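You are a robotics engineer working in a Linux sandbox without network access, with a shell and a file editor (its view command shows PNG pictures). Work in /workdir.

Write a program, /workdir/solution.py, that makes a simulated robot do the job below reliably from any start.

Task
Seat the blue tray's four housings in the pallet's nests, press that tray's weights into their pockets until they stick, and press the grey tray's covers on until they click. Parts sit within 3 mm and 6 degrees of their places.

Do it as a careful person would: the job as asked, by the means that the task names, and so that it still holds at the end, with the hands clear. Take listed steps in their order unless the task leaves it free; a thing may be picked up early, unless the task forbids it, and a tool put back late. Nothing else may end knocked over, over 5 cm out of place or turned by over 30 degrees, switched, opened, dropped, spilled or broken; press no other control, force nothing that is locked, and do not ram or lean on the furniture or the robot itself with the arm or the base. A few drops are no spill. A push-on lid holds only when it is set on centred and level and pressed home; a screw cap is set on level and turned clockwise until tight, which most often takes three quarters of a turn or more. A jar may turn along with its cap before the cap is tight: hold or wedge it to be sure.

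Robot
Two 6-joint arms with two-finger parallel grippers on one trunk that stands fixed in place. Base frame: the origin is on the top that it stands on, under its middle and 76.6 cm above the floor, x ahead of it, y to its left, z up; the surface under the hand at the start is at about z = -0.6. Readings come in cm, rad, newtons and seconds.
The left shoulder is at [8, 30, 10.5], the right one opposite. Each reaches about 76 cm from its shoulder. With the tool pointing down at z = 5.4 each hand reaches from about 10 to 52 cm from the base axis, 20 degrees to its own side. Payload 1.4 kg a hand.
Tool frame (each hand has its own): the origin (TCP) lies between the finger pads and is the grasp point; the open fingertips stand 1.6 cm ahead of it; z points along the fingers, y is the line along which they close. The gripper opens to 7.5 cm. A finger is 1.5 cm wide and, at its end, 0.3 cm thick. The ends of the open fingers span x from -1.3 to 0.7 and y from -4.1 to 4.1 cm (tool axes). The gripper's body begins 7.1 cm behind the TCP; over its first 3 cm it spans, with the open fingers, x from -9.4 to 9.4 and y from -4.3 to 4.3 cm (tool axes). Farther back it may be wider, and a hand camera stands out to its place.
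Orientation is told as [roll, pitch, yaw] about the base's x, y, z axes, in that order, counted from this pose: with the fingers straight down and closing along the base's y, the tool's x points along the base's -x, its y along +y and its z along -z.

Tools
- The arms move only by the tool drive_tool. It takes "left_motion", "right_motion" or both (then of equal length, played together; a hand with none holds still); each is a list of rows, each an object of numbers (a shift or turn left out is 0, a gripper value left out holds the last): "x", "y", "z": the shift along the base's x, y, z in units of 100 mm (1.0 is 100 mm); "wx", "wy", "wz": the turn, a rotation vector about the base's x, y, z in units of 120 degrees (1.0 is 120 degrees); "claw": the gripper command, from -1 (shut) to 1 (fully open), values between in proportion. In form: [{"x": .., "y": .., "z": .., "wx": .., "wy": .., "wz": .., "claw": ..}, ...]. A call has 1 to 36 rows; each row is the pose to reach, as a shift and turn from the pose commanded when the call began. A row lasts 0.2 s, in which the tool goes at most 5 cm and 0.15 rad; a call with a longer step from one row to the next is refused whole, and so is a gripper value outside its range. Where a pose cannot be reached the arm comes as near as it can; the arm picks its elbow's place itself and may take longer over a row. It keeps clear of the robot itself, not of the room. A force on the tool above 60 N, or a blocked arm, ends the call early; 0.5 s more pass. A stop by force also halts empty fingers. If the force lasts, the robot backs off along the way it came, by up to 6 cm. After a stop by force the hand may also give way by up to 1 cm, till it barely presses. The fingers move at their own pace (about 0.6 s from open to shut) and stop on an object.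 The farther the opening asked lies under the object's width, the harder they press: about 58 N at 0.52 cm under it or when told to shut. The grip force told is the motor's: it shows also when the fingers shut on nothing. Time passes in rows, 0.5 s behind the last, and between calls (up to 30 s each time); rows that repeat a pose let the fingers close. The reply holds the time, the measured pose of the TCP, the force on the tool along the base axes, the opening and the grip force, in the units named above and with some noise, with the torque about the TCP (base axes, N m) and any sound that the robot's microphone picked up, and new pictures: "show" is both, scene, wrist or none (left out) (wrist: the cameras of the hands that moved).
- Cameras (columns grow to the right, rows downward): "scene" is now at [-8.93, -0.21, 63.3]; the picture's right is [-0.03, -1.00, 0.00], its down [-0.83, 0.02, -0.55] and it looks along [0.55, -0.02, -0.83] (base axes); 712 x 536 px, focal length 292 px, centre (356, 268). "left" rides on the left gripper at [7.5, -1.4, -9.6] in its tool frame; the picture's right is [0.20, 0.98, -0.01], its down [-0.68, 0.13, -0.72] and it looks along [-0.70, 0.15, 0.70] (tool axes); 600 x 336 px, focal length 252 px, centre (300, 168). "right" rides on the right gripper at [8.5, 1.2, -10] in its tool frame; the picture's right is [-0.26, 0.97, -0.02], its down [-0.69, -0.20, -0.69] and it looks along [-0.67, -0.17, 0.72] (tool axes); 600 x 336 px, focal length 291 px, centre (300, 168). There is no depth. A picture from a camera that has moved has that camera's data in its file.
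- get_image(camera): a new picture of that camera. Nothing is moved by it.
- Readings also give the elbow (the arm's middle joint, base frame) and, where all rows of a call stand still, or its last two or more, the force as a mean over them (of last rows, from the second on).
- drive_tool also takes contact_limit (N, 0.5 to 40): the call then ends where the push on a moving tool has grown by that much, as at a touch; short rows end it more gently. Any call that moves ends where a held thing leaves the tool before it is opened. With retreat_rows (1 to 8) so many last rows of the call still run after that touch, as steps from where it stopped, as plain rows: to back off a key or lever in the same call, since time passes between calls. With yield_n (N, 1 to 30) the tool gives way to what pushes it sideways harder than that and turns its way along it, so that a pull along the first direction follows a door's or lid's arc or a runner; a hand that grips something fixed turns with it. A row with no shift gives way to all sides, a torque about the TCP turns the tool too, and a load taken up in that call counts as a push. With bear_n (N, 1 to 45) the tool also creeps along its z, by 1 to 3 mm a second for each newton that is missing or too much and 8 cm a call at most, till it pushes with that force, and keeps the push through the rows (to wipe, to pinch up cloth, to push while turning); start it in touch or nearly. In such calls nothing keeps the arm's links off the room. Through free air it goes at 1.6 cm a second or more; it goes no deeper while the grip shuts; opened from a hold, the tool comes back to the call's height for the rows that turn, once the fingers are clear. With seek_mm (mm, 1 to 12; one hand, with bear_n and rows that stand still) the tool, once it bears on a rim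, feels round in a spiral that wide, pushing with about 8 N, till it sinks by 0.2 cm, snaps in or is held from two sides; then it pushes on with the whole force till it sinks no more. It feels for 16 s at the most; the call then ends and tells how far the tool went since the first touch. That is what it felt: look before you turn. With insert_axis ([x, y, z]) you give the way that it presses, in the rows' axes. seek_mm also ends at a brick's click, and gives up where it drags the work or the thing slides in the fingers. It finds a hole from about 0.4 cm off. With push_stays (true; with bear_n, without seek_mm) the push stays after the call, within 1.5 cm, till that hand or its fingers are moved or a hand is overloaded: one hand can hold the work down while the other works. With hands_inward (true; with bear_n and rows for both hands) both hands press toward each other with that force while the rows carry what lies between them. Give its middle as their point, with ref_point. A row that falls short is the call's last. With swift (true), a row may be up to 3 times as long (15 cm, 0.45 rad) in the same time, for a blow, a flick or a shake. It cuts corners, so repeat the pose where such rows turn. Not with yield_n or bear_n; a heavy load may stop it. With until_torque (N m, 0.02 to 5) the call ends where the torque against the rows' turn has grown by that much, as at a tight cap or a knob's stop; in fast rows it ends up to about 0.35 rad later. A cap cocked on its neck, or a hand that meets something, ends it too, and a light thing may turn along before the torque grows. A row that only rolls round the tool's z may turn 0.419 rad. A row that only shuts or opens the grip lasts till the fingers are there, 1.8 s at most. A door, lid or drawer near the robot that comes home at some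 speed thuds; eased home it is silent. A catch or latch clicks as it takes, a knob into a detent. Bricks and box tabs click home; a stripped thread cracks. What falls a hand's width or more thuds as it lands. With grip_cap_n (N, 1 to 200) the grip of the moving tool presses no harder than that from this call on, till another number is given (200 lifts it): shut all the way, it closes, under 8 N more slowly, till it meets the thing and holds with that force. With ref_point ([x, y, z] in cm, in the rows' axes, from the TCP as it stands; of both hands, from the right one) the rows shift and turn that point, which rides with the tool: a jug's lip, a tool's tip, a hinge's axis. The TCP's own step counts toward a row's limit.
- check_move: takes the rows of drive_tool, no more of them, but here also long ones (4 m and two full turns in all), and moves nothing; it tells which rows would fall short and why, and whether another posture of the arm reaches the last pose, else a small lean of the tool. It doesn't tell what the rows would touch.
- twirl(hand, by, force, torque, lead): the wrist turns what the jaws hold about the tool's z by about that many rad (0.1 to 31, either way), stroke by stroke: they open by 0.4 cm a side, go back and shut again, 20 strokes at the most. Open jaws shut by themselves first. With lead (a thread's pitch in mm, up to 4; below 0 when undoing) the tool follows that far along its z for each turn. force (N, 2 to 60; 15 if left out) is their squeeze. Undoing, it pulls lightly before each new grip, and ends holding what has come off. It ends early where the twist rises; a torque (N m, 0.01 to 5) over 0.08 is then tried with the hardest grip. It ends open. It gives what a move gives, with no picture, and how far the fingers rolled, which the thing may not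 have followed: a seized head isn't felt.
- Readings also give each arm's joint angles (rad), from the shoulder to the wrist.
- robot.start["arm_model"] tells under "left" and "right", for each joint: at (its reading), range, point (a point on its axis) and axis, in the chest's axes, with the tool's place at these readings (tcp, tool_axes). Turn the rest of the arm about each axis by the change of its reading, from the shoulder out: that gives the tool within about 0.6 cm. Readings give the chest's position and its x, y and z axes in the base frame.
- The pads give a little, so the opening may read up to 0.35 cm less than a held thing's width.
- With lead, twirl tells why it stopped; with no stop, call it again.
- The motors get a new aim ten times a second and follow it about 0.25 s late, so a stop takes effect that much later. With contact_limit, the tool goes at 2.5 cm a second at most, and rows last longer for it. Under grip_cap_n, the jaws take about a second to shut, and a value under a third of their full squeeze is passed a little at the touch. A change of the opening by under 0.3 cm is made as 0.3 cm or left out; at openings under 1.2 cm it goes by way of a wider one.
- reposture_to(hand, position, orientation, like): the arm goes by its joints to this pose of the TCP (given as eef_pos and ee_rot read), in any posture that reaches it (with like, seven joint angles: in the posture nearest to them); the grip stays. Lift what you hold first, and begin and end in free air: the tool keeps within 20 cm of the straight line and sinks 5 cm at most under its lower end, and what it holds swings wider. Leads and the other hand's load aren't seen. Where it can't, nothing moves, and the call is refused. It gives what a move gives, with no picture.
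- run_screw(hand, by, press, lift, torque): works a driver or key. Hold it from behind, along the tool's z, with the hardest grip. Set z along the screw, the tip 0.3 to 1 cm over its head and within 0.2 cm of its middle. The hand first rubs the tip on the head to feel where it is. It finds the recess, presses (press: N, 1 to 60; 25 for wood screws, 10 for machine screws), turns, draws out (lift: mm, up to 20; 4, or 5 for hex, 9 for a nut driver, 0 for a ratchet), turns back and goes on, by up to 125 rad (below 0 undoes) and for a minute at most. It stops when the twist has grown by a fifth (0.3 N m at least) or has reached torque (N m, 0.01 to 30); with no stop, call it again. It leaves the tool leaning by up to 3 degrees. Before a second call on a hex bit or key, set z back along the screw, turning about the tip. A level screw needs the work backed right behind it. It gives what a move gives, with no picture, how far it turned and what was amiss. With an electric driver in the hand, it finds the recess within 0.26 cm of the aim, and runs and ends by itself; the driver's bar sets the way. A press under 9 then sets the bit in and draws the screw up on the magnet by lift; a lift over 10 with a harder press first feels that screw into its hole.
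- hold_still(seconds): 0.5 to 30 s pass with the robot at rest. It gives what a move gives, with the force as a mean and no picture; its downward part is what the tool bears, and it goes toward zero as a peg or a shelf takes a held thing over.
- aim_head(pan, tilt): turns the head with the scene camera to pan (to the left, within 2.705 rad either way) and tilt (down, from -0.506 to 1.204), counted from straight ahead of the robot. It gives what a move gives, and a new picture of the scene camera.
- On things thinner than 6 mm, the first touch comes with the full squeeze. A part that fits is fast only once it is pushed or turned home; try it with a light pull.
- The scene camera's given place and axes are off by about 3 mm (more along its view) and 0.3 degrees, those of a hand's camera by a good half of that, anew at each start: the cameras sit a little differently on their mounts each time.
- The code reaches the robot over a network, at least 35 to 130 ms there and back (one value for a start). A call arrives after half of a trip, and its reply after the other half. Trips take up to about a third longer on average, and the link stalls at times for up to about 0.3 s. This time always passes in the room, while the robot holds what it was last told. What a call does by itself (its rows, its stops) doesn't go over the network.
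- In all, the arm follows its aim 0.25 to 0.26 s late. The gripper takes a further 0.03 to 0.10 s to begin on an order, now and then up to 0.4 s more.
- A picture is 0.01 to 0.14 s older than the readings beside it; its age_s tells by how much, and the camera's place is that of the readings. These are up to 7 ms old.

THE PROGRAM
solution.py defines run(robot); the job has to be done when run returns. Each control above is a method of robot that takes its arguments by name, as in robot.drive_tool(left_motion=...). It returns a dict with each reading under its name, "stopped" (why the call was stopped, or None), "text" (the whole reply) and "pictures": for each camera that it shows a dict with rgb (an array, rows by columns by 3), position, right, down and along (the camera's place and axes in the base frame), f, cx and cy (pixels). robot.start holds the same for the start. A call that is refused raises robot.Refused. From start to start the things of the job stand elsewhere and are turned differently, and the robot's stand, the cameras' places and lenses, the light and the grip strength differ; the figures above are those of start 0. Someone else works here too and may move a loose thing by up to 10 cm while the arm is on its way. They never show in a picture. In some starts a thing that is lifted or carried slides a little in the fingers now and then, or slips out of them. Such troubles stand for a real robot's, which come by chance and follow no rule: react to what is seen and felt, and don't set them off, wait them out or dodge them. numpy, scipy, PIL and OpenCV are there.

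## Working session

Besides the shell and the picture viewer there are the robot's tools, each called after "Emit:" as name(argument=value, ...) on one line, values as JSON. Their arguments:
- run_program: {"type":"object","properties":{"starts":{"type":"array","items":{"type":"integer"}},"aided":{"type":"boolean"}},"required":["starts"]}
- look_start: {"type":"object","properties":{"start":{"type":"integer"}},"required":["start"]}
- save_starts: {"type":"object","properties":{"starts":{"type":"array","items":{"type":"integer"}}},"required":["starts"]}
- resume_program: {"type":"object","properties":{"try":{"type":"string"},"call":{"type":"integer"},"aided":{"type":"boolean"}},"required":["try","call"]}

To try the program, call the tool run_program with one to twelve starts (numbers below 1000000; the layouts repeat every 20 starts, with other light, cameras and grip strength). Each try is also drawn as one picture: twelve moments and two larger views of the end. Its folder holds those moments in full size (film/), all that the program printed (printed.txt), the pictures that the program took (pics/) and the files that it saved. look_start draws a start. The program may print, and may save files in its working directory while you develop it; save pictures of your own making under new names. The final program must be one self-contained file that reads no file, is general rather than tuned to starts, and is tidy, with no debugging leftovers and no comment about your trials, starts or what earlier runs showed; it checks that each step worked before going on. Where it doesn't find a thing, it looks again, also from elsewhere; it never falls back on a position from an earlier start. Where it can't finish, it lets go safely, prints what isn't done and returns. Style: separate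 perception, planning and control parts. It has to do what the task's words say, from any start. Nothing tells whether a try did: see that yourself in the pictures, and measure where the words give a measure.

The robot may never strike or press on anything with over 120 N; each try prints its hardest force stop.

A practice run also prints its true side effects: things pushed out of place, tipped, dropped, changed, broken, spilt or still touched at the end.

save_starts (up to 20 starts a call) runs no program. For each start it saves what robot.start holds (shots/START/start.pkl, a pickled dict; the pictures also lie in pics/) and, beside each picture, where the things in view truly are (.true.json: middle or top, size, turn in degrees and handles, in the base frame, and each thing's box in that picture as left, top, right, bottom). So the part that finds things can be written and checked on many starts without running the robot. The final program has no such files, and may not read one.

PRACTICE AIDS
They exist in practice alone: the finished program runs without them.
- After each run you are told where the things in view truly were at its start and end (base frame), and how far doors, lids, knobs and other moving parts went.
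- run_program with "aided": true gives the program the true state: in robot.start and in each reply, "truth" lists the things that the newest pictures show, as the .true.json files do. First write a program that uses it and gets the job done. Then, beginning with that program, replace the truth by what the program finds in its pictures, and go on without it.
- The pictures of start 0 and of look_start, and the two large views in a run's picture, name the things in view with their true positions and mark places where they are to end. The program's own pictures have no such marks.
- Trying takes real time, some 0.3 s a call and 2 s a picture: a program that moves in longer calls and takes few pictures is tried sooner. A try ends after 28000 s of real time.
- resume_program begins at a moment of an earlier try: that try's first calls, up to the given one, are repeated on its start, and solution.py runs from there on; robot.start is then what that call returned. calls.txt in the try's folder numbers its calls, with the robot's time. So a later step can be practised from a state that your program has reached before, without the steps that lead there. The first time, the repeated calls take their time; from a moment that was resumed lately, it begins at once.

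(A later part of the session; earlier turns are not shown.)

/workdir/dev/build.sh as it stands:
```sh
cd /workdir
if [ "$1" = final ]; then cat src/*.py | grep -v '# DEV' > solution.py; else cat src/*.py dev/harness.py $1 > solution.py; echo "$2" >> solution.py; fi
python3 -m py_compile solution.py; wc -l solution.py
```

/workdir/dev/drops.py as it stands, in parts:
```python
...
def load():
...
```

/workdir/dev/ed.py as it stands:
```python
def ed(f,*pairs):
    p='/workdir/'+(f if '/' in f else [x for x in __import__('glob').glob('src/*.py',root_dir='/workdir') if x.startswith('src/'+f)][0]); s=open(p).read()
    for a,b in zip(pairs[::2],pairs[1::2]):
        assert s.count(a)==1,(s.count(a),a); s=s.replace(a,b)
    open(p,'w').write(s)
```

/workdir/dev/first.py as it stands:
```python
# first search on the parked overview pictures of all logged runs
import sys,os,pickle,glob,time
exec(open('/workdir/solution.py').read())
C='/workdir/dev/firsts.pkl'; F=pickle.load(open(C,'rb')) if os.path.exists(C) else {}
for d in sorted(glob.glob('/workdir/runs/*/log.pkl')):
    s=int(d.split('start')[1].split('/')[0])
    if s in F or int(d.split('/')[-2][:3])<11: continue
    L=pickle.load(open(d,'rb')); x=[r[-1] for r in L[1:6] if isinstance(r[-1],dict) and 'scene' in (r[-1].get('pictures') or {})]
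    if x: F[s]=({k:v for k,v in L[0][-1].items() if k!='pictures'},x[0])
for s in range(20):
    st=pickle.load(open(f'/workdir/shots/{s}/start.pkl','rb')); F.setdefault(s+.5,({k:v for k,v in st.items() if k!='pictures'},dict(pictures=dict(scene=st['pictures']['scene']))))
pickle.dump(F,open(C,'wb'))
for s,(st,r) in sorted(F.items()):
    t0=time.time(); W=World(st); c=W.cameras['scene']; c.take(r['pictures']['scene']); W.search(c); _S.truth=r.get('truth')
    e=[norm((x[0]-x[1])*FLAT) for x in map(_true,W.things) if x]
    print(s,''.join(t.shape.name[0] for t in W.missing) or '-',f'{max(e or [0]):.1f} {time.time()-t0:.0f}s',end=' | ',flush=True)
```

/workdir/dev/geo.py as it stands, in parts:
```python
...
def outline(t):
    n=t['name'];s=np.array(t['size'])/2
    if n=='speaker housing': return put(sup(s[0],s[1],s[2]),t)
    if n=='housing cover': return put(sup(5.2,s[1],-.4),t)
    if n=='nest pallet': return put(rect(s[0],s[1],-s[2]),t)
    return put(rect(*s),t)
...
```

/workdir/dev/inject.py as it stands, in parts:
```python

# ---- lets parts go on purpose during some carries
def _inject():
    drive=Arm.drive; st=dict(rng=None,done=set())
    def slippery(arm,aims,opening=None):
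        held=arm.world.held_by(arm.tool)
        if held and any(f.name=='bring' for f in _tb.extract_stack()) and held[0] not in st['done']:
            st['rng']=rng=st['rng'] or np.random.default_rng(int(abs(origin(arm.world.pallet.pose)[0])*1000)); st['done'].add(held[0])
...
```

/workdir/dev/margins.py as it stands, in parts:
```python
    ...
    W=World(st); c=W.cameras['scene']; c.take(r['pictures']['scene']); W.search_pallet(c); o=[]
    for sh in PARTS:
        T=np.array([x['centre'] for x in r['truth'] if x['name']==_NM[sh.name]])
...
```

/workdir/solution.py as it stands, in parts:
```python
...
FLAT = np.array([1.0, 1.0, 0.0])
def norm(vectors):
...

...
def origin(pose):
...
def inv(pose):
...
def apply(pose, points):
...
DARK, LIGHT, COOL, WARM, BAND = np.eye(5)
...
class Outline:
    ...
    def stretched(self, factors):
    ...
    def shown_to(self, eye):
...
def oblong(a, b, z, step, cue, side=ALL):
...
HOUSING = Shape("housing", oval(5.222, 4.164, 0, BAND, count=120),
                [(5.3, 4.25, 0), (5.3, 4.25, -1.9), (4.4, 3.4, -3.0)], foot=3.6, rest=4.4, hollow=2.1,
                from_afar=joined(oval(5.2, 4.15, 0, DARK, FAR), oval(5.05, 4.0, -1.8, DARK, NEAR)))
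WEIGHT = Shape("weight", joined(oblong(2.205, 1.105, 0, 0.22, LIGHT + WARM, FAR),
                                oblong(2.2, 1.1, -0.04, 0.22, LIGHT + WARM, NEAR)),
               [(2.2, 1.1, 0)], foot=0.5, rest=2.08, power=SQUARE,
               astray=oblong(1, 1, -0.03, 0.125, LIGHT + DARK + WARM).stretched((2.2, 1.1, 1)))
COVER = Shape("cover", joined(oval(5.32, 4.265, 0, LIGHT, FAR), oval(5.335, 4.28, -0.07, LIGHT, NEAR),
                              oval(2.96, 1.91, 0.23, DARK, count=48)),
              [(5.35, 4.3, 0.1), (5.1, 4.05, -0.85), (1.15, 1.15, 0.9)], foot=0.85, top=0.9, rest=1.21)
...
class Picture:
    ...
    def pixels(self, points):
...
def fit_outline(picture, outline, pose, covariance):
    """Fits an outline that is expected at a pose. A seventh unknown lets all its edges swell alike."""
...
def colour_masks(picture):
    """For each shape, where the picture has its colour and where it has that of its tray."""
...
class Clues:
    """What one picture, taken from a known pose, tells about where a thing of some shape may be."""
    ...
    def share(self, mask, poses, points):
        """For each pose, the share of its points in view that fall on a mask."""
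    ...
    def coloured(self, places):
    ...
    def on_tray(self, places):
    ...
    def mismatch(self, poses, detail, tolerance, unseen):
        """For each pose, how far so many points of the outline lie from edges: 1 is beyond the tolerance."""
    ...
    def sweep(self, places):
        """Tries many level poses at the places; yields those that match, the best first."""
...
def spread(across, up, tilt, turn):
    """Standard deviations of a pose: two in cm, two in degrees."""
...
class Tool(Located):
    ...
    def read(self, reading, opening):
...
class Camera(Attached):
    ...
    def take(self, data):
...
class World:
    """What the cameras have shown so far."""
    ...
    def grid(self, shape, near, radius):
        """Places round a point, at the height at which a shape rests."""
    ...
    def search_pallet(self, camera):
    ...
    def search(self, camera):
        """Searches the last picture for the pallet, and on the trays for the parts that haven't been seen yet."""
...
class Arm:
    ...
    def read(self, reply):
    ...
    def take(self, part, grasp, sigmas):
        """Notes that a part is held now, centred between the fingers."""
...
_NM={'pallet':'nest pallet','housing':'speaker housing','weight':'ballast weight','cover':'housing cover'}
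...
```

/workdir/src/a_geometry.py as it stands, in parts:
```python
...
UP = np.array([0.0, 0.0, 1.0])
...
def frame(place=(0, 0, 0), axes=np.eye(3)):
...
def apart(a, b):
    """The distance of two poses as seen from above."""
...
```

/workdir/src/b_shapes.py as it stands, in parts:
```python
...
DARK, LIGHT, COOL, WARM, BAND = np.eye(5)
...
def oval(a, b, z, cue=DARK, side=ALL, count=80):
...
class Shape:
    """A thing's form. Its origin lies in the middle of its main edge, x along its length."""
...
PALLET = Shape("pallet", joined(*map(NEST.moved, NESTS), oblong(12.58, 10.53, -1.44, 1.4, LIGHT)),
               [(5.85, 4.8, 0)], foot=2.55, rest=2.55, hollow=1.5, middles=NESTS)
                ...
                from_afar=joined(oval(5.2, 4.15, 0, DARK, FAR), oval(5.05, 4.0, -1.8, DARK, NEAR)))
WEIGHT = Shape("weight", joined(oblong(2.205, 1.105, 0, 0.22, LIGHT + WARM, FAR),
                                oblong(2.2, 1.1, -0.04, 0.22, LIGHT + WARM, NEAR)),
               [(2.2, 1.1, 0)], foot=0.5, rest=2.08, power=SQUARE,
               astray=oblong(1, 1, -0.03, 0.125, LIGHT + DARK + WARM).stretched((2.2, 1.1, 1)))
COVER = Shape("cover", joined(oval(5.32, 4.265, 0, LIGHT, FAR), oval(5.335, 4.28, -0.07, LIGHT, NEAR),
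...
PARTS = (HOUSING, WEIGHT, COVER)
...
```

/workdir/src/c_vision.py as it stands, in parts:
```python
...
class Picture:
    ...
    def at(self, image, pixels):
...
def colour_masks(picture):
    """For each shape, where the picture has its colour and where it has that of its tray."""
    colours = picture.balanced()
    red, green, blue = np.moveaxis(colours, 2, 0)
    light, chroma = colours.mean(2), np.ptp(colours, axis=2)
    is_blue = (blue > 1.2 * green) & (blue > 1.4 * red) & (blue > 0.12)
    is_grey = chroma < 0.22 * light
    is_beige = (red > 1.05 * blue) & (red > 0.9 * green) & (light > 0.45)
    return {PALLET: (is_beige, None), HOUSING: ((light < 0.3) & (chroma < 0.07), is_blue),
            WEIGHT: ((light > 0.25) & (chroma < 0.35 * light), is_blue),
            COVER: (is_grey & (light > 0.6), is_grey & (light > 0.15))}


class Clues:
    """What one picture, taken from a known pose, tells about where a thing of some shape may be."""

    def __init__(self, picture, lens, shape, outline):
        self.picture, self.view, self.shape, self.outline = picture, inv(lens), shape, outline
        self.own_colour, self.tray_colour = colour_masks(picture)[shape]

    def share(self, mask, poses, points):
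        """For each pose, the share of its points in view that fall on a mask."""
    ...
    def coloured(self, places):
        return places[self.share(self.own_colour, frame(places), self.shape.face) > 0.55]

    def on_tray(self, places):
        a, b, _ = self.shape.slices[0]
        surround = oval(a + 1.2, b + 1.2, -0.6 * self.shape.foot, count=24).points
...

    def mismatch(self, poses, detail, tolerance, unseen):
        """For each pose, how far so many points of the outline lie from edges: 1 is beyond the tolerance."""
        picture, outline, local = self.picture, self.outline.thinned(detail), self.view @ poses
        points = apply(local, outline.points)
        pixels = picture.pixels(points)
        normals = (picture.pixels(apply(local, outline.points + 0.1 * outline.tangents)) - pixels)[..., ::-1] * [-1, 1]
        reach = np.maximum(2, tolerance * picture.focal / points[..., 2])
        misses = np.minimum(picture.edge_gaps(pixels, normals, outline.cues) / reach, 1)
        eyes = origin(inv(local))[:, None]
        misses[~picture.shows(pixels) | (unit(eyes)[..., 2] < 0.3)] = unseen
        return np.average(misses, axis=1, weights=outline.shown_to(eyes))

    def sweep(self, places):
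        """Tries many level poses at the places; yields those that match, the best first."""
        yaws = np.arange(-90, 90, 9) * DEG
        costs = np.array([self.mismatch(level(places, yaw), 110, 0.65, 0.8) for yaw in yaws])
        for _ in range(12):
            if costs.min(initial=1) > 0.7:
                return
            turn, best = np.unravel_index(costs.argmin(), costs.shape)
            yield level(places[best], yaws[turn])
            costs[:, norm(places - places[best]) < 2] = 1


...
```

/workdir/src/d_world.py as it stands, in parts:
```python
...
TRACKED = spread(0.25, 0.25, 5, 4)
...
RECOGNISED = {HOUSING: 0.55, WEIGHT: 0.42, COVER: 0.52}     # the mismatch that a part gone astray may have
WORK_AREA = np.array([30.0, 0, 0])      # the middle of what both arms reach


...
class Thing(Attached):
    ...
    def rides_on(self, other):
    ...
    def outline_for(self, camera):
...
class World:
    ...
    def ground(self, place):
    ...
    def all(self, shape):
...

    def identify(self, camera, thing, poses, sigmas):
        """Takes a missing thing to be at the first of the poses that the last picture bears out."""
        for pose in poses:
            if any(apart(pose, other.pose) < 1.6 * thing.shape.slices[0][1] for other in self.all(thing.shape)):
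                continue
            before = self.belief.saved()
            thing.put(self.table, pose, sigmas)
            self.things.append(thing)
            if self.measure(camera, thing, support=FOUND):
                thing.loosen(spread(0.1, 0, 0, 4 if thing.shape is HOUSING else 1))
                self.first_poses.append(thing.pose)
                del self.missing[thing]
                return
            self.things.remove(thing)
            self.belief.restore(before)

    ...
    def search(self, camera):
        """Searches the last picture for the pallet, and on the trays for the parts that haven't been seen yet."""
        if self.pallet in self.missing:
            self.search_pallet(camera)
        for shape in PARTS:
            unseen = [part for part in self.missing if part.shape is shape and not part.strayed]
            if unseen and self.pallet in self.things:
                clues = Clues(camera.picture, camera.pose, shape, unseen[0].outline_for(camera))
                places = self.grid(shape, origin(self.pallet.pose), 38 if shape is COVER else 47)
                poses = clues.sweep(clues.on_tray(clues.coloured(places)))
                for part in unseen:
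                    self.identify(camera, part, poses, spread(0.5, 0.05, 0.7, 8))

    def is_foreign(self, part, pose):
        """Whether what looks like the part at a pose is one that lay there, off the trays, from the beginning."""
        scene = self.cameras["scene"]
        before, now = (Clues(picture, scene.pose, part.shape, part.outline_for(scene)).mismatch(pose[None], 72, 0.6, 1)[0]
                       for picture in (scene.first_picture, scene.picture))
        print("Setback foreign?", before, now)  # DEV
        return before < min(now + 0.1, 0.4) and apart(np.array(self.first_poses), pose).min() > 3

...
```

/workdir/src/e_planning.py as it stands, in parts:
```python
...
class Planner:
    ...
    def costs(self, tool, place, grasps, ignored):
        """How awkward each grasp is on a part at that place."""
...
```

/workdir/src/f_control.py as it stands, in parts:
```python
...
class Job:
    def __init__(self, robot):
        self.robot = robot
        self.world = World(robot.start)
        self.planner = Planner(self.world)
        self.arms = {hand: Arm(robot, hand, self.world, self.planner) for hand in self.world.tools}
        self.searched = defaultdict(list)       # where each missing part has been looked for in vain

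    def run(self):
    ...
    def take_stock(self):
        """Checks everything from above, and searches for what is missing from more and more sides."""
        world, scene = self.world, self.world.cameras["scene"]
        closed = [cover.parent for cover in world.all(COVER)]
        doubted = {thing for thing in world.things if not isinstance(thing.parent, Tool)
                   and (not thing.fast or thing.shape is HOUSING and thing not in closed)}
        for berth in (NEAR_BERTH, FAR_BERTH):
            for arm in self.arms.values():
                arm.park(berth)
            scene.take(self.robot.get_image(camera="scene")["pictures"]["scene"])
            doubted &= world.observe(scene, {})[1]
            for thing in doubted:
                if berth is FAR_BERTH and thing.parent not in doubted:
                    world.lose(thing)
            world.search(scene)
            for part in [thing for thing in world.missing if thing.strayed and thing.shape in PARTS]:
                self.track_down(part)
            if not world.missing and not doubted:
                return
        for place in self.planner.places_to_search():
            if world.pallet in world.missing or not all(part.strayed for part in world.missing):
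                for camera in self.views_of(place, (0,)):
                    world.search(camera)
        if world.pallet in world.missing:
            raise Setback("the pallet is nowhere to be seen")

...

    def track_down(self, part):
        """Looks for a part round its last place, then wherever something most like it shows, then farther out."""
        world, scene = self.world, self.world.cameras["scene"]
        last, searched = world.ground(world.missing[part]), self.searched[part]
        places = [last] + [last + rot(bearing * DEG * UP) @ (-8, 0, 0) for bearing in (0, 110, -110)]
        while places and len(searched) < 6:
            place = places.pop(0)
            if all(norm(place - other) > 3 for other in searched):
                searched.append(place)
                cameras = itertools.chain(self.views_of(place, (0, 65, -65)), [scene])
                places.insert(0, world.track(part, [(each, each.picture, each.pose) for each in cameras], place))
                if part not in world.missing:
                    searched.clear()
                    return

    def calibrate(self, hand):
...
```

```bash
cd /workdir && export OMP_NUM_THREADS=1; cat > /tmp/m2.py <<'E'
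import pickle
exec(open('/workdir/solution.py').read())
F=pickle.load(open('/workdir/dev/firsts.pkl','rb'))
for s,(st,r) in sorted(F.items()):
    if s%1: continue
    W=World(st); c=W.cameras['scene']; c.take(r['pictures']['scene']); W.search_pallet(c); o=[]
    for sh,ol in ((WEIGHT,WEIGHT.astray),(WEIGHT,oblong(1, 1, -0.03, 0.125, LIGHT + WARM).stretched((2.2, 1.1, 1)))):
        T=np.array([x['centre'] for x in r['truth'] if x['name']==_NM[sh.name]])
        cl=Clues(c.picture,c.pose,sh,ol); pl=W.grid(sh,origin(W.pallet.pose),38 if sh is COVER else 47); a,b,_=sh.slices[0]; good=[];bad=[]
        for p in cl.sweep(cl.on_tray(cl.coloured(pl))):
            f=fit_outline(c.picture,cl.outline[cl.outline.shown_to(origin(inv(p)@c.pose))],inv(c.pose)@p,np.diag(spread(.5,.05,.7,8)**2))
            v=np.array([cl.mismatch(p[None],110,.65,.8)[0],f.support,cl.share(cl.tray_colour,p[None],oblong(a+.5,b+.5,-.6*sh.foot,.5,LIGHT).points)[0]])
            d=norm((T-origin(p))*FLAT).min()
            if d<1.8: good.append(v)
            elif d>1.6*b: bad.append(v)
        good=np.array(good); bad=np.array(bad); o+=[len(good),np.array([good[:,0].max(),good[:,1].min(),good[:,2].min()]),np.array([bad[:,0].min(),bad[:,1].max(),bad[:,2].max()])]
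    print(s,*o)
E
python3 /tmp/m2.py
```

```text
0 5 [0.36 0.75 0.44] [0.35 0.94 0.32] 5 [0.54 0.73 0.44] [0.46 0.78 0.32]
2 4 [0.24 0.97 0.62] [0.31 0.92 0.5 ] 4 [0.25 0.98 0.62] [0.37 0.77 0.44]
3 4 [0.22 0.95 0.68] [0.32 0.97 0.5 ] 4 [0.22 0.95 0.68] [0.33 0.77 0.53]
4 4 [0.23 1.   0.74] [0.3  0.94 0.41] 4 [0.4  0.75 0.74] [0.35 0.94 0.41]
6 5 [0.44 0.72 0.26] [0.4  0.88 0.53] 4 [0.41 0.75 0.56] [0.48 0.69 0.62]
7 5 [0.41 0.83 0.29] [0.28 0.94 0.5 ] 4 [0.4  0.75 0.47] [0.45 0.88 0.35]
8 4 [0.25 0.91 0.62] [0.32 0.89 0.32] 4 [0.4  0.77 0.59] [0.41 0.77 0.38]
9 4 [0.29 0.83 0.62] [0.31 0.92 0.38] 4 [0.38 0.88 0.62] [0.47 0.73 0.35]
10 5 [0.36 0.91 0.41] [0.38 0.89 0.29] 4 [0.36 0.83 0.62] [0.46 0.7  0.41]
11 4 [0.21 1.   0.82] [0.31 0.91 0.56] 4 [0.21 1.   0.82] [0.46 0.69 0.56]
12 4 [0.31 0.84 0.68] [0.38 0.89 0.32] 4 [0.38 0.75 0.68] [0.4  0.78 0.38]
13 5 [0.44 0.77 0.56] [0.35 0.89 0.38] 4 [0.35 0.81 0.47] [0.47 0.81 0.35]
14 5 [0.39 0.81 0.29] [0.34 0.95 0.53] 4 [0.36 0.94 0.71] [0.46 0.86 0.35]
15 5 [0.4  0.62 0.53] [0.32 0.91 0.35] 7 [0.5  0.64 0.53] [0.34 0.77 0.32]
16 4 [0.27 1.   0.56] [0.32 0.94 0.56] 4 [0.42 0.72 0.59] [0.43 0.78 0.56]
17 4 [0.3  0.92 0.62] [0.34 0.86 0.41] 5 [0.49 0.61 0.59] [0.35 0.86 0.41]
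```

```bash
cd /workdir && export OMP_NUM_THREADS=1; python3 - <<'E'
exec(open('dev/ed.py').read())
ed('c','''        a, b, _ = self.shape.slices[0]
        surround = oval(a + 1.2, b + 1.2, -0.6 * self.shape.foot, count=24).points
        return places[self.share(self.tray_colour, frame(places), surround) > (0.5 if self.shape is COVER else 0.2)]
''','''        a, b, _ = self.shape.slices[0]
        feet = frame(places - 0.6 * self.shape.foot * UP)
        around = self.share(self.tray_colour, feet, oval(a + 1.2, b + 1.2, 0, count=24).points)
        under = self.share(spanned_by(self.tray_colour), feet, oval(a / 2, b / 2, 0, count=12).points)
        return places[(around > (0.5 if self.shape is COVER else 0.2)) & (under > 0.8)]
''','''class Clues:''','''def spanned_by(mask):
    """The convex area that a mask's large patches span."""
    patches, _ = cv2.findContours(mask.astype(np.uint8), cv2.RETR_EXTERNAL, cv2.CHAIN_APPROX_SIMPLE)
    sizes = [cv2.contourArea(patch) for patch in patches]
    large = [patch for patch, size in zip(patches, sizes) if size >= 0.1 * max(sizes)]
    area = np.zeros(mask.shape, np.uint8)
    if large:
        cv2.fillConvexPoly(area, cv2.convexHull(np.concatenate(large)), 1)
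    return area > 0


class Clues:''')
E
sh dev/build.sh; (python3 dev/first.py > /tmp/f.txt &); python3 dev/margins.py; sleep 150; cat /tmp/f.txt
```

```text
1808 solution.py
0 h 6 [0.59 0.64 0.33] w 4 [0.48 0.95 0.54] [ 0.63  0.78  0.42 19.   21.  ] c 4 [0.24 0.86 0.71] [ 0.6   0.35  0.83 -8.    6.  ]
2 h 4 [0.31 0.84 0.46] w 5 [0.6  0.77 0.46] [ 0.36  0.7   0.54 -7.   22.  ] c 4 [0.21 0.93 0.83] [ 0.58  0.55  0.83 22.    5.  ]
3 h 4 [0.25 0.84 0.42] w 4 [0.47 0.68 0.58] [ 0.36  0.7   0.38 -6.   36.  ] c 3 [0.35 0.77 0.83] [ 0.58  0.48  0.71 21.    5.  ]
4 h 4 [0.28 0.9  0.54] w 4 [0.46 0.75 0.5 ] [ 0.56  0.67  0.54 15.   20.  ] c 4 [0.23 0.85 0.79] [ 0.61  0.41  1.   -6.   -3.  ]
6 h 4 [0.25 0.93 0.42] w 4 [0.34 0.83 0.5 ] [ 0.48  0.45  0.67 18.   18.  ] c 4 [0.26 0.86 0.79] [ 0.6   0.28  0.71 -8.    7.  ]
7 h 4 [0.36 0.82 0.46] w 4 [0.34 0.83 0.5 ] [ 0.41  0.5   0.25  6.   36.  ] c 4 [0.22 0.87 0.83] [  0.6    0.61   0.83  18.   -15.  ]
8 h 5 [0.48 0.94 0.25] w 6 [0.55 0.57 0.38] [ 0.61  0.93  0.29 17.   34.  ] c 4 [0.2  0.91 0.79] [ 0.58  0.5   1.   21.    6.  ]
9 h 4 [0.4  0.82 0.38] w 4 [0.33 0.92 0.79] [ 0.52  1.    0.42 12.   35.  ] c 4 [0.24 0.88 0.71] [ 0.6   0.33  0.83 -9.    4.  ]
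10 h 4 [0.33 0.84 0.67] [ 0.62  0.4   0.21 11.   40.  ] w 4 [0.31 0.83 0.54] [ 0.43  0.6   0.17 11.   37.  ] c 4 [0.3  0.89 0.67] [ 0.57  0.59  0.75 21.    5.  ]
11 h 5 [0.52 0.61 0.42] w 4 [0.19 1.   0.79] [ 0.45  0.78  0.58 -4.   23.  ] c 4 [0.38 0.74 0.83] [ 0.59  0.5   0.67 21.    3.  ]
12 h 5 [0.42 0.82 0.46] w 5 [0.53 0.72 0.46] [ 0.63  0.97  0.5  19.   19.  ] c 4 [0.21 0.88 0.75] [ 0.58  0.57  0.75 21.    8.  ]
13 h 4 [0.27 0.94 0.38] w 4 [0.32 0.88 0.42] [ 0.43  0.9   0.21  3.   38.  ] c 4 [0.27 0.93 0.83] [  0.61   0.66   0.88  18.   -12.  ]
14 h 4 [0.3  0.89 0.42] w 4 [0.29 0.95 0.67] [ 0.43  0.58  0.25  6.   38.  ] c 4 [0.22 0.89 0.75] [ 0.59  0.41  0.83  7.   -4.  ]
15 h 4 [0.26 0.84 0.62] w 6 [0.5  0.75 0.46] [ 0.53  0.78  0.54 16.   26.  ] c 4 [0.24 0.89 0.79] [ 0.57  0.43  0.88 20.   -8.  ]
16 h 4 [0.28 0.76 0.5 ] w 4 [0.48 0.75 0.33] [  0.4    0.75   0.46 -12.    31.  ] c 4 [0.19 0.92 0.83] [ 0.59  0.34  0.75 -7.   -7.  ]
17 h 5 [0.54 0.6  0.38] w 5 [0.64 0.57 0.33] [  0.53   0.92   0.54 -11.    19.  ] c 5 [0.61 0.88 0.75] [ 0.59  0.51  1.   20.    6.  ]
0 - 1.0 6s | 0.5 - 0.0 6s | 1.5 - 0.0 5s | 2 - 0.4 6s | 2.5 h 0.0 6s | 3 c 0.5 7s | 3.5 ccc 0.0 6s | 4 - 1.6 7s | 4.5 c 0.0 7s | 5.5 - 0.0 6s | 6 - 1.1 6s | 6.5 - 0.0 5s | 7 - 0.7 7s | 7.5 - 0.0 6s | 8 - 1.0 4s | 8.5 h 0.0 5s | 9 - 0.5 5s | 9.5 h 0.0 4s | 10 - 0.6 4s | 10.5 - 0.0 4s | 11 - 0.8 6s | 11.5 c 0.0 5s | 12 - 0.8 6s | 12.5 - 0.0 5s | 13 - 0.7 7s | 13.5 h 0.0 7s | 14 - 0.7 4s | 14.5 h 0.0 4s | 15 - 0.8 6s | 15.5 h 0.0 6s | 16 - 1.8 5s | 16.5 h 0.0 5s | 17 - 1.3 7s | 17.5 - 0.0 6s | 18.5 - 0.0 4s | 19.5 c 0.0 6s | 
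```

```bash
cd /workdir && export OMP_NUM_THREADS=1; python3 - <<'E'
exec(open('dev/ed.py').read())
ed('c','(under > 0.8)','(under > 0.4)','(light > 0.25) & (chroma < 0.35 * light)','(light > 0.28) & (chroma < 0.33 * light)')
ed('b','''WEIGHT = Shape(''','''WEIGHT_ON_ANY_GROUND = oblong(1, 1, -0.03, 0.125, LIGHT + DARK + WARM).stretched((2.2, 1.1, 1))
WEIGHT = Shape(''','astray=oblong(1, 1, -0.03, 0.125, LIGHT + DARK + WARM).stretched((2.2, 1.1, 1)))','from_afar=WEIGHT_ON_ANY_GROUND, astray=WEIGHT_ON_ANY_GROUND)')
ed('d','''            if any(apart(pose, other.pose) < 1.6 * thing.shape.slices[0][1] for other in self.all(thing.shape)):
''','''            if any(apart(pose, other.pose) < 0.8 * (thing.shape.slices[0][1] + other.shape.slices[0][1])
                   for other in self.things if not other.rides_on(thing)):
''')
E
sh dev/build.sh; (python3 dev/first.py > /tmp/f.txt &); sed -i 's/for sh in PARTS:/for sh in [WEIGHT]:/' dev/margins.py; python3 dev/margins.py; sleep 170; cat /tmp/f.txt
```

```text
1810 solution.py
0 w 3 [0.31 0.75 0.67] [ 0.35  0.94  0.29 19.   33.  ]
2 w 4 [0.24 0.97 0.58] [ 0.35  0.92  0.33 21.   30.  ]
3 w 4 [0.22 0.95 0.58] [ 0.34  0.7   0.42 -7.   35.  ]
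4 w 4 [0.41 1.   0.5 ] [ 0.32  0.94  0.33 19.   21.  ]
6 w 4 [0.27 0.95 0.46] [ 0.42  0.78  0.12 21.   15.  ]
7 w 4 [0.3  0.86 0.54] [ 0.28  0.94  0.25 20.   19.  ]
8 w 4 [0.25 0.91 0.46] [ 0.36  0.89  0.29 20.   29.  ]
9 w 4 [0.29 0.83 0.79] [ 0.31  0.92  0.33 16.   36.  ]
10 w 4 [0.26 0.91 0.54] [ 0.42  0.89  0.25 18.   14.  ]
11 w 5 [0.49 0.81 0.58] [ 0.31  0.89  0.38 25.   30.  ]
12 w 5 [0.44 0.61 0.46] [ 0.41  0.8   0.21  0.   37.  ]
13 w 6 [0.46 0.77 0.46] [  0.35   0.77   0.42 -13.    29.  ]
14 w 4 [0.27 0.89 0.58] [ 0.34  0.95  0.38 22.   24.  ]
15 w 7 [0.47 0.62 0.54] [ 0.35  0.91  0.33 17.   21.  ]
16 w 4 [0.28 1.   0.42] [ 0.4   0.94  0.33 18.   20.  ]
17 w 5 [0.47 0.8  0.5 ] [ 0.35  0.83  0.29 17.   30.  ]
0 - 1.8 6s | 0.5 - 0.0 6s | 1.5 - 0.0 5s | 2 - 0.6 6s | 2.5 h 0.0 6s | 3 c 0.5 7s | 3.5 ccc 0.0 6s | 4 - 2.4 6s | 4.5 c 0.0 7s | 5.5 - 0.0 6s | 6 - 1.1 6s | 6.5 - 0.0 5s | 7 - 2.6 7s | 7.5 - 0.0 6s | 8 - 1.0 5s | 8.5 h 0.0 5s | 9 - 0.5 5s | 9.5 h 0.0 3s | 10 - 0.6 4s | 10.5 - 0.0 3s | 11 - 0.8 5s | 11.5 c 0.0 5s | 12 - 0.8 5s | 12.5 - 0.0 4s | 13 - 1.0 7s | 13.5 h 0.0 6s | 14 - 0.7 3s | 14.5 h 0.0 3s | 15 - 0.8 5s | 15.5 h 0.0 5s | 16 - 0.6 5s | 16.5 h 0.0 5s | 17 - 1.3 6s | 17.5 - 0.0 6s | 18.5 - 0.0 4s | 19.5 c 0.0 6s | 
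```

```bash
cd /workdir && export OMP_NUM_THREADS=1; python3 - <<'E'
exec(open('dev/ed.py').read())
ed('b','''WEIGHT_ON_ANY_GROUND = oblong(1, 1, -0.03, 0.125, LIGHT + DARK + WARM).stretched((2.2, 1.1, 1))
''','','from_afar=WEIGHT_ON_ANY_GROUND, astray=WEIGHT_ON_ANY_GROUND)','astray=oblong(1, 1, -0.03, 0.125, LIGHT + DARK + WARM).stretched((2.2, 1.1, 1)))')
E
sh dev/build.sh; (python3 dev/first.py > /tmp/f.txt &); python3 dev/margins.py; sleep 160; cat /tmp/f.txt
```

```text
1809 solution.py
0 w 4 [0.41 0.95 0.54] [ 0.45  0.8   0.21  1.   37.  ]
2 w 4 [0.24 0.98 0.58] [ 0.45  0.82  0.25  6.   38.  ]
3 w 4 [0.23 0.97 0.58] [ 0.4   0.67  0.38 -7.   35.  ]
4 w 4 [0.46 0.75 0.5 ] [  0.46   0.82   0.38 -13.    20.  ]
6 w 4 [0.34 0.83 0.5 ] [ 0.48  0.45  0.67 18.   18.  ]
7 w 4 [0.34 0.83 0.5 ] [ 0.41  0.5   0.25  6.   36.  ]
8 w 6 [0.55 0.57 0.38] [ 0.45  0.65  0.21  6.   37.  ]
9 w 4 [0.33 0.92 0.79] [  0.47   0.75   0.25 -14.    15.  ]
10 w 4 [0.31 0.83 0.54] [ 0.43  0.6   0.17 11.   37.  ]
11 w 4 [0.19 1.   0.79] [ 0.55  0.8   0.42 -7.   34.  ]
12 w 4 [0.32 0.83 0.46] [  0.42   0.75   0.29 -13.    15.  ]
13 w 4 [0.32 0.88 0.42] [ 0.43  0.9   0.21  3.   38.  ]
14 w 4 [0.29 0.95 0.67] [ 0.43  0.58  0.25  6.   38.  ]
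15 w 6 [0.5  0.75 0.46] [  0.39   0.82   0.33 -16.    20.  ]
16 w 4 [0.36 0.82 0.42] [  0.46   0.6    0.17 -10.    15.  ]
17 w 4 [0.57 0.57 0.5 ] [ 0.46  0.62  0.17 -3.   37.  ]
0 - 1.1 6s | 0.5 - 0.0 6s | 1.5 - 0.0 5s | 2 - 0.4 6s | 2.5 h 0.0 5s | 3 c 0.5 7s | 3.5 ccc 0.0 6s | 4 - 1.6 7s | 4.5 c 0.0 7s | 5.5 - 0.0 6s | 6 - 1.1 6s | 6.5 - 0.0 5s | 7 - 0.7 6s | 7.5 - 0.0 6s | 8 - 1.0 4s | 8.5 h 0.0 5s | 9 - 0.5 6s | 9.5 h 0.0 4s | 10 - 0.6 4s | 10.5 - 0.0 4s | 11 - 0.8 6s | 11.5 c 0.0 6s | 12 - 0.8 6s | 12.5 - 0.0 5s | 13 - 0.7 7s | 13.5 h 0.0 7s | 14 - 0.7 4s | 14.5 h 0.0 4s | 15 - 0.8 6s | 15.5 h 0.0 6s | 16 - 0.5 5s | 16.5 h 0.0 5s | 17 - 1.3 6s | 17.5 - 0.0 6s | 18.5 - 0.0 4s | 
```

```bash
cd /workdir && export OMP_NUM_THREADS=1; python3 - <<'E'
import pickle
exec(open('/workdir/solution.py').read())
F=pickle.load(open('dev/firsts.pkl','rb')); rows=[]
for s in (4,17,0):
    st,r=F[s]
    W=World(st); c=W.cameras['scene']; c.take(r['pictures']['scene']); W.search(c)
    im=np.asarray(r['pictures']['scene']['rgb'],np.uint8); M=colour_masks(c.picture); m=np.dstack([M[WEIGHT][0]*1.,spanned_by(M[HOUSING][1])*.4,M[HOUSING][1]*1.]); m=(m*255).astype(np.uint8)
    U=[c.picture.pixels(apply(inv(c.pose)@t.pose,WEIGHT.outline.points)) for t in W.all(WEIGHT)]; x,y=(np.mean(U,axis=(0,1))-[60,25]).astype(int)
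    a,b=[cv2.resize(k[y:y+50,x:x+120],None,fx=6,fy=6) for k in(im,m)]
    for u in np.concatenate(U): cv2.circle(a,tuple(((u-[x,y]+.5)*6).astype(int).tolist()),1,(255,0,0),-1)
    rows.append(np.hstack([a,b]))
cv2.imwrite('v/a.png',np.vstack(rows)[...,::-1])
E
```

```text
(no output)
```

View /workdir/v/a.png

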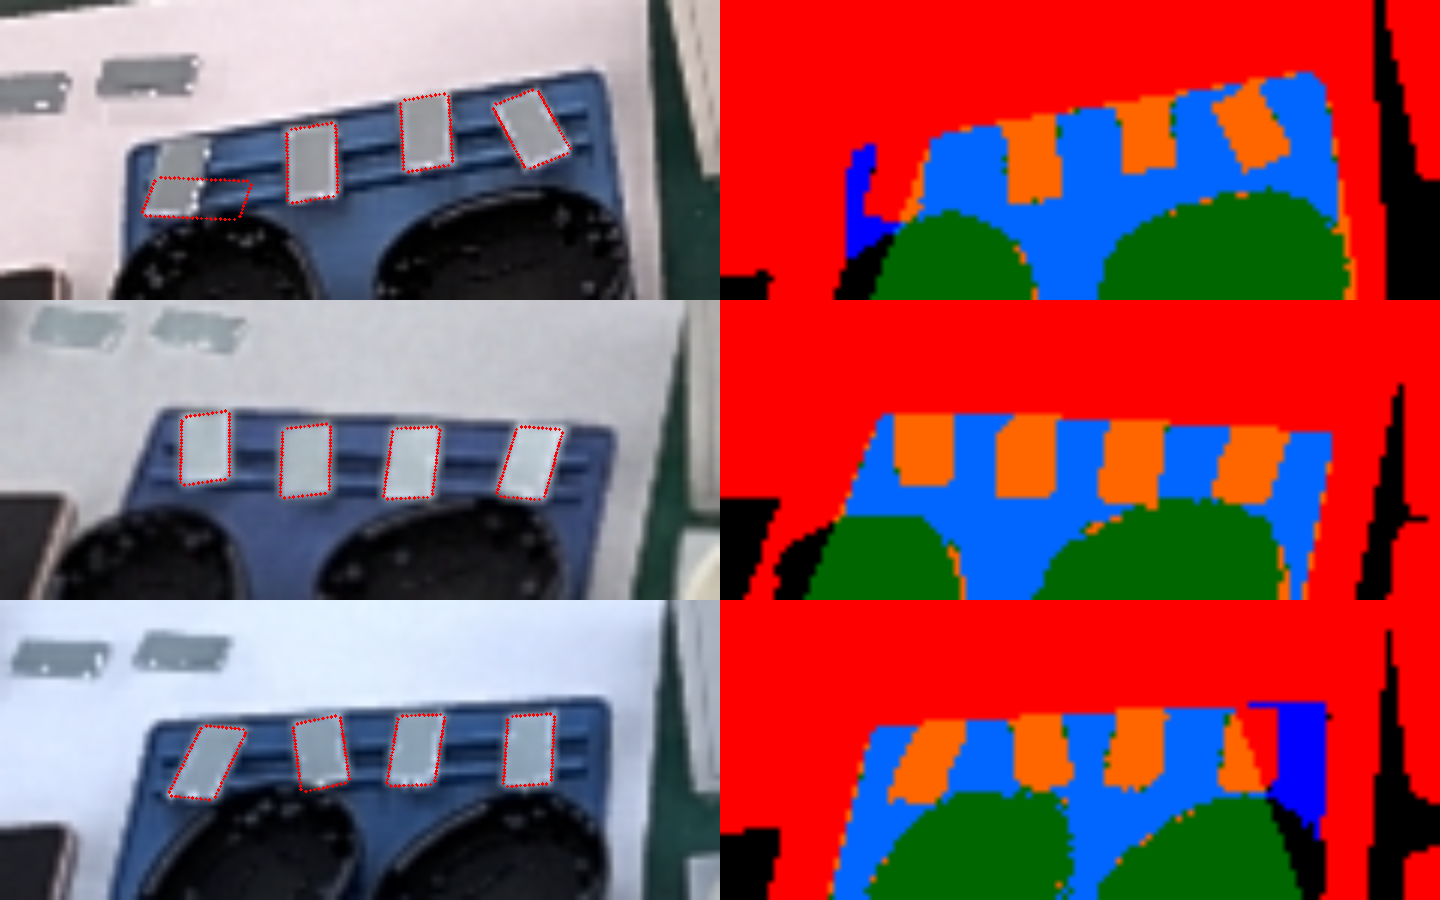

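```bash
cd /workdir && export OMP_NUM_THREADS=1; python3 - <<'E'
exec(open('dev/ed.py').read())
s=open('src/c_vision.py').read(); a=s.index('def spanned_by'); b=s.index('class Clues')
s=s[:a]+'''def spanned_by(mask):
    """The convex area spanned by a mask's largest patch and those close to it."""
    mask = cv2.morphologyEx(mask.astype(np.uint8), cv2.MORPH_OPEN, np.ones((3, 3), np.uint8))
    _, groups = cv2.connectedComponents(cv2.dilate(mask, np.ones((25, 25), np.uint8)))
    area = np.zeros_like(mask)
    if mask.any():
        largest = mask * (groups == np.bincount(groups[mask > 0]).argmax())
        cv2.fillConvexPoly(area, cv2.convexHull(cv2.findNonZero(largest)), 1)
    return area > 0


'''+s[b:]
open('src/c_vision.py','w').write(s)
ed('c','(under > 0.4)','(under > 0.5)','self.shape.face) > 0.55]','self.shape.face) > 0.55]')
ed('d','''SEEN, FOUND = 0.6, 0.68         # the support that a fit needs where a thing is expected, and elsewhere
RECOGNISED = {HOUSING: 0.55, WEIGHT: 0.42, COVER: 0.52}     # the mismatch that a part gone astray may have
WORK_AREA = np.array([30.0, 0, 0])      # the middle of what both arms reach
''','''# The support that a fit needs where a thing is expected, and where it is first found.
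SEEN = 0.6
FOUND = {PALLET: 0.7, HOUSING: 0.68, WEIGHT: 0.77, COVER: 0.72}
# The mismatch up to which a part gone astray is recognised.
RECOGNISED = {HOUSING: 0.55, WEIGHT: 0.42, COVER: 0.52}
# The middle of what both arms reach.
WORK_AREA = np.array([30.0, 0, 0])
''','support=FOUND)','support=FOUND[thing.shape])',
'''unseen = [part for part in self.missing if part.shape is shape and not part.strayed]''','''unseen = [part for part, last in self.missing.items() if part.shape is shape and last is None]''',
'''                poses = clues.sweep(clues.on_tray(clues.coloured(places)))
''','''                poses = (pose for pose in clues.sweep(clues.on_tray(clues.coloured(places))) if self.is_new_place(pose))
''','apart(np.array(self.first_poses), pose).min() > 3','self.is_new_place(pose)',
'''    def is_foreign(''','''    def is_new_place(self, pose):
        return all(apart(pose, other) > 2.5 for other in self.first_poses)

    def is_foreign(''',"for the parts that haven't been seen yet","for the parts that have no last place",
"unseen[0].outline_for(camera))","not camera.parent and shape.from_afar or shape.outline)")
ed('f','''            for part in [thing for thing in world.missing if thing.strayed and thing.shape in PARTS]:
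                self.track_down(part)
''','''            for thing, last in list(world.missing.items()):
                if thing.shape in PARTS and last is not None:
                    self.track_down(thing, world.ground(last))
''','''            if world.pallet in world.missing or not all(part.strayed for part in world.missing):
''','''            if world.missing:
''','''    def track_down(self, part):''','''    def track_down(self, part, last):''','''        last, searched = world.ground(world.missing[part]), self.searched[part]
''','''        searched = []
''','''                    searched.clear()
                    return
''','''                    return
        world.missing[part] = None
''','''        self.searched = defaultdict(list)       # where each missing part has been looked for in vain
''','')
E
sh dev/build.sh; (python3 dev/first.py > /tmp/f.txt &); python3 dev/margins.py; sleep 165; cat /tmp/f.txt;  sh dev/build.sh dev/inject.py "DROP=dict(housing=.3,weight=.5,cover=.3)"
```

```text
1816 solution.py
0 w 4 [0.41 0.95 0.54] [ 0.49  0.75  0.42 15.   19.  ]
2 w 4 [0.24 0.98 0.58] [ 0.46  0.68  0.42 17.   32.  ]
3 w 4 [0.23 0.97 0.58] [ 0.4   0.67  0.38 -7.   35.  ]
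4 w 4 [0.33 0.83 0.54] [ 0.56  0.67  0.54 15.   20.  ]
6 w 4 [0.34 0.83 0.5 ] [ 0.48  0.45  0.67 18.   18.  ]
0 - 1.1 6s | 0.5 - 0.0 6s | 1.5 - 0.0 5s | 2 - 0.4 6s | 2.5 h 0.0 5s | 3 c 0.5 7s | 3.5 ccc 0.0 6s | 4 - 0.7 7s | 4.5 c 0.0 7s | 5.5 - 0.0 6s | 6 - 1.1 6s | 6.5 - 0.0 5s | 7 hhhhwwww 0.7 6s | 7.5 hhhhwwww 0.0 5s | 8 - 1.0 5s | 8.5 hw 0.0 5s | 9 - 0.5 5s | 9.5 h 0.0 4s | 10 - 0.6 4s | 10.5 c 0.0 4s | 11 - 0.8 6s | 11.5 cc 0.0 6s | 12 - 0.8 6s | 12.5 - 0.0 5s | 13 - 0.7 7s | 13.5 hw 0.0 7s | 14 - 0.7 4s | 14.5 h 0.0 4s | 15 - 0.8 6s | 15.5 h 0.0 6s | 16 - 0.5 5s | 16.5 h 0.0 5s | 1833 solution.pyTraceback (most recent call last):
  File "/workdir/dev/margins.py", line 16, in <module>
    good=np.array(good); o+=[sh.name[0],len(good),np.array([good[:,0].max(),good[:,1].min(),good[:,2].min()]),*bad[:1]]
                                                            ~~~~^^^^^
IndexError: too many indices for array: array is 1-dimensional, but 2 were indexed
```

```bash
cd /workdir && export OMP_NUM_THREADS=1; python3 - <<'E'
exec(open('dev/ed.py').read())
s=open('src/c_vision.py').read(); a=s.index('def spanned_by'); b=s.index('class Clues')
s=s[:a]+s[b:]; a=s.index('    def on_tray'); b=s.index('    def mismatch')
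s=s[:a]+'''    def on_tray(self, places):
        """Those places with the tray's colour round them; a weight must have it on opposite sides."""
        a, b, _ = self.shape.slices[0]
        feet = frame(places - 0.6 * self.shape.foot * UP)
        around = self.share(self.tray_colour, feet, oval(a + 1.2, b + 1.2, 0, count=24).points)
        fitting = around > (0.5 if self.shape is COVER else 0.2)
        if self.shape is WEIGHT:
            ring = apply(self.view @ frame(places), oval(b + 0.7, b + 0.7, 0, count=24).points)
            hits = self.picture.at(self.tray_colour, self.picture.pixels(ring))
            fitting &= (hits[:, :12] & hits[:, 12:]).any(1)
        return places[fitting]

'''+s[b:]
open('src/c_vision.py','w').write(s)
E
sh dev/build.sh; (python3 dev/first.py > /tmp/f.txt &); python3 dev/margins.py; sleep 185; cat /tmp/f.txt;  sh dev/build.sh dev/inject.py "DROP=dict(housing=.3,weight=.5,cover=.3)"
```

```text
1810 solution.py
0 w 4 [0.41 0.95 0.54] [ 0.49  0.75  0.42 15.   19.  ]
2 w 4 [0.24 0.98 0.58] [ 0.5   0.73  0.42 17.   33.  ]
3 w 4 [0.23 0.97 0.58] [ 0.46  0.95  0.42 19.   34.  ]
4 w 4 [0.33 0.83 0.54] [ 0.56  0.67  0.54 15.   20.  ]
6 w 4 [0.34 0.83 0.5 ] [ 0.48  0.45  0.67 18.   18.  ]
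7 w 4 [0.34 0.83 0.5 ] [ 0.52  0.75  0.38 17.   21.  ]
8 w 6 [0.55 0.57 0.38] [ 0.61  0.88  0.38 21.   32.  ]
9 w 4 [0.33 0.92 0.79] [ 0.52  1.    0.42 12.   35.  ]
10 w 4 [0.31 0.83 0.54] [ 0.56  0.67  0.5  19.   32.  ]
11 w 4 [0.19 1.   0.79] [ 0.63  1.    0.46 24.   20.  ]
12 w 4 [0.32 0.83 0.46] [ 0.63  0.97  0.5  19.   19.  ]
13 w 4 [0.32 0.88 0.42] [ 0.57  1.    0.33 20.   34.  ]
14 w 4 [0.29 0.95 0.67] [ 0.58  0.4   0.46 -4.   17.  ]
15 w 6 [0.5  0.75 0.46] [ 0.6   0.65  0.38 15.   36.  ]
16 w 4 [0.36 0.82 0.25] [ 0.56  0.6   0.38 14.   35.  ]
17 w 4 [0.57 0.57 0.5 ] [ 0.6   0.62  0.46 13.   19.  ]
0 - 1.1 8s | 0.5 - 0.0 6s | 1.5 - 0.0 5s | 2 - 0.4 6s | 2.5 h 0.0 6s | 3 c 0.5 7s | 3.5 ccc 0.0 6s | 4 - 0.7 7s | 4.5 c 0.0 6s | 5.5 - 0.0 5s | 6 - 1.1 6s | 6.5 - 0.0 5s | 7 - 0.7 6s | 7.5 w 0.0 5s | 8 - 1.0 4s | 8.5 hw 0.0 5s | 9 - 0.5 5s | 9.5 h 0.0 4s | 10 - 0.6 4s | 10.5 c 0.0 4s | 11 - 0.8 6s | 11.5 cc 0.0 6s | 12 - 0.8 6s | 12.5 - 0.0 5s | 13 - 0.7 7s | 13.5 hw 0.0 7s | 14 - 0.7 4s | 14.5 hw 0.0 4s | 15 - 0.8 6s | 15.5 h 0.0 6s | 16 - 0.5 5s | 16.5 h 0.0 5s | 17 - 1.3 6s | 17.5 - 0.0 6s | 18.5 - 0.0 4s | 19.5 c 0.0 6s | s | 19.5 c 0.0 9s | 1827 solution.py
```

```bash
cd /workdir && export OMP_NUM_THREADS=1; python3 - <<'E'
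exec(open('dev/ed.py').read())
ed('c','if costs.min(initial=1) > 0.7:','if costs.min(initial=1) > (0.7 if self.shape is PALLET else 0.52):')
ed('d','''            if any(apart(pose, other.pose) < 0.8 * (thing.shape.slices[0][1] + other.shape.slices[0][1])
                   for other in self.things if not other.rides_on(thing)):
''','''            if self.is_taken(pose, thing):
''','support=FOUND[thing.shape]):','support=FOUND[thing.shape]) and not self.is_taken(thing.pose, thing):',
'''    def identify(''','''    def is_taken(self, pose, thing):
        return any(apart(pose, other.pose) < 0.8 * (thing.shape.slices[0][1] + other.shape.slices[0][1])
                   for other in self.things if not other.rides_on(thing))

    def identify(''')
E
sh dev/build.sh; python3 dev/fake.py 7; sh dev/build.sh dev/inject.py "DROP=dict(housing=.3,weight=.5,cover=.3)"
```

```text
1813 solution.py
All housings are seated, with their weights stuck and their covers clicked on.
real 33 cpu 33
time 376.6000000000005 calls 292 0
1830 solution.py
```

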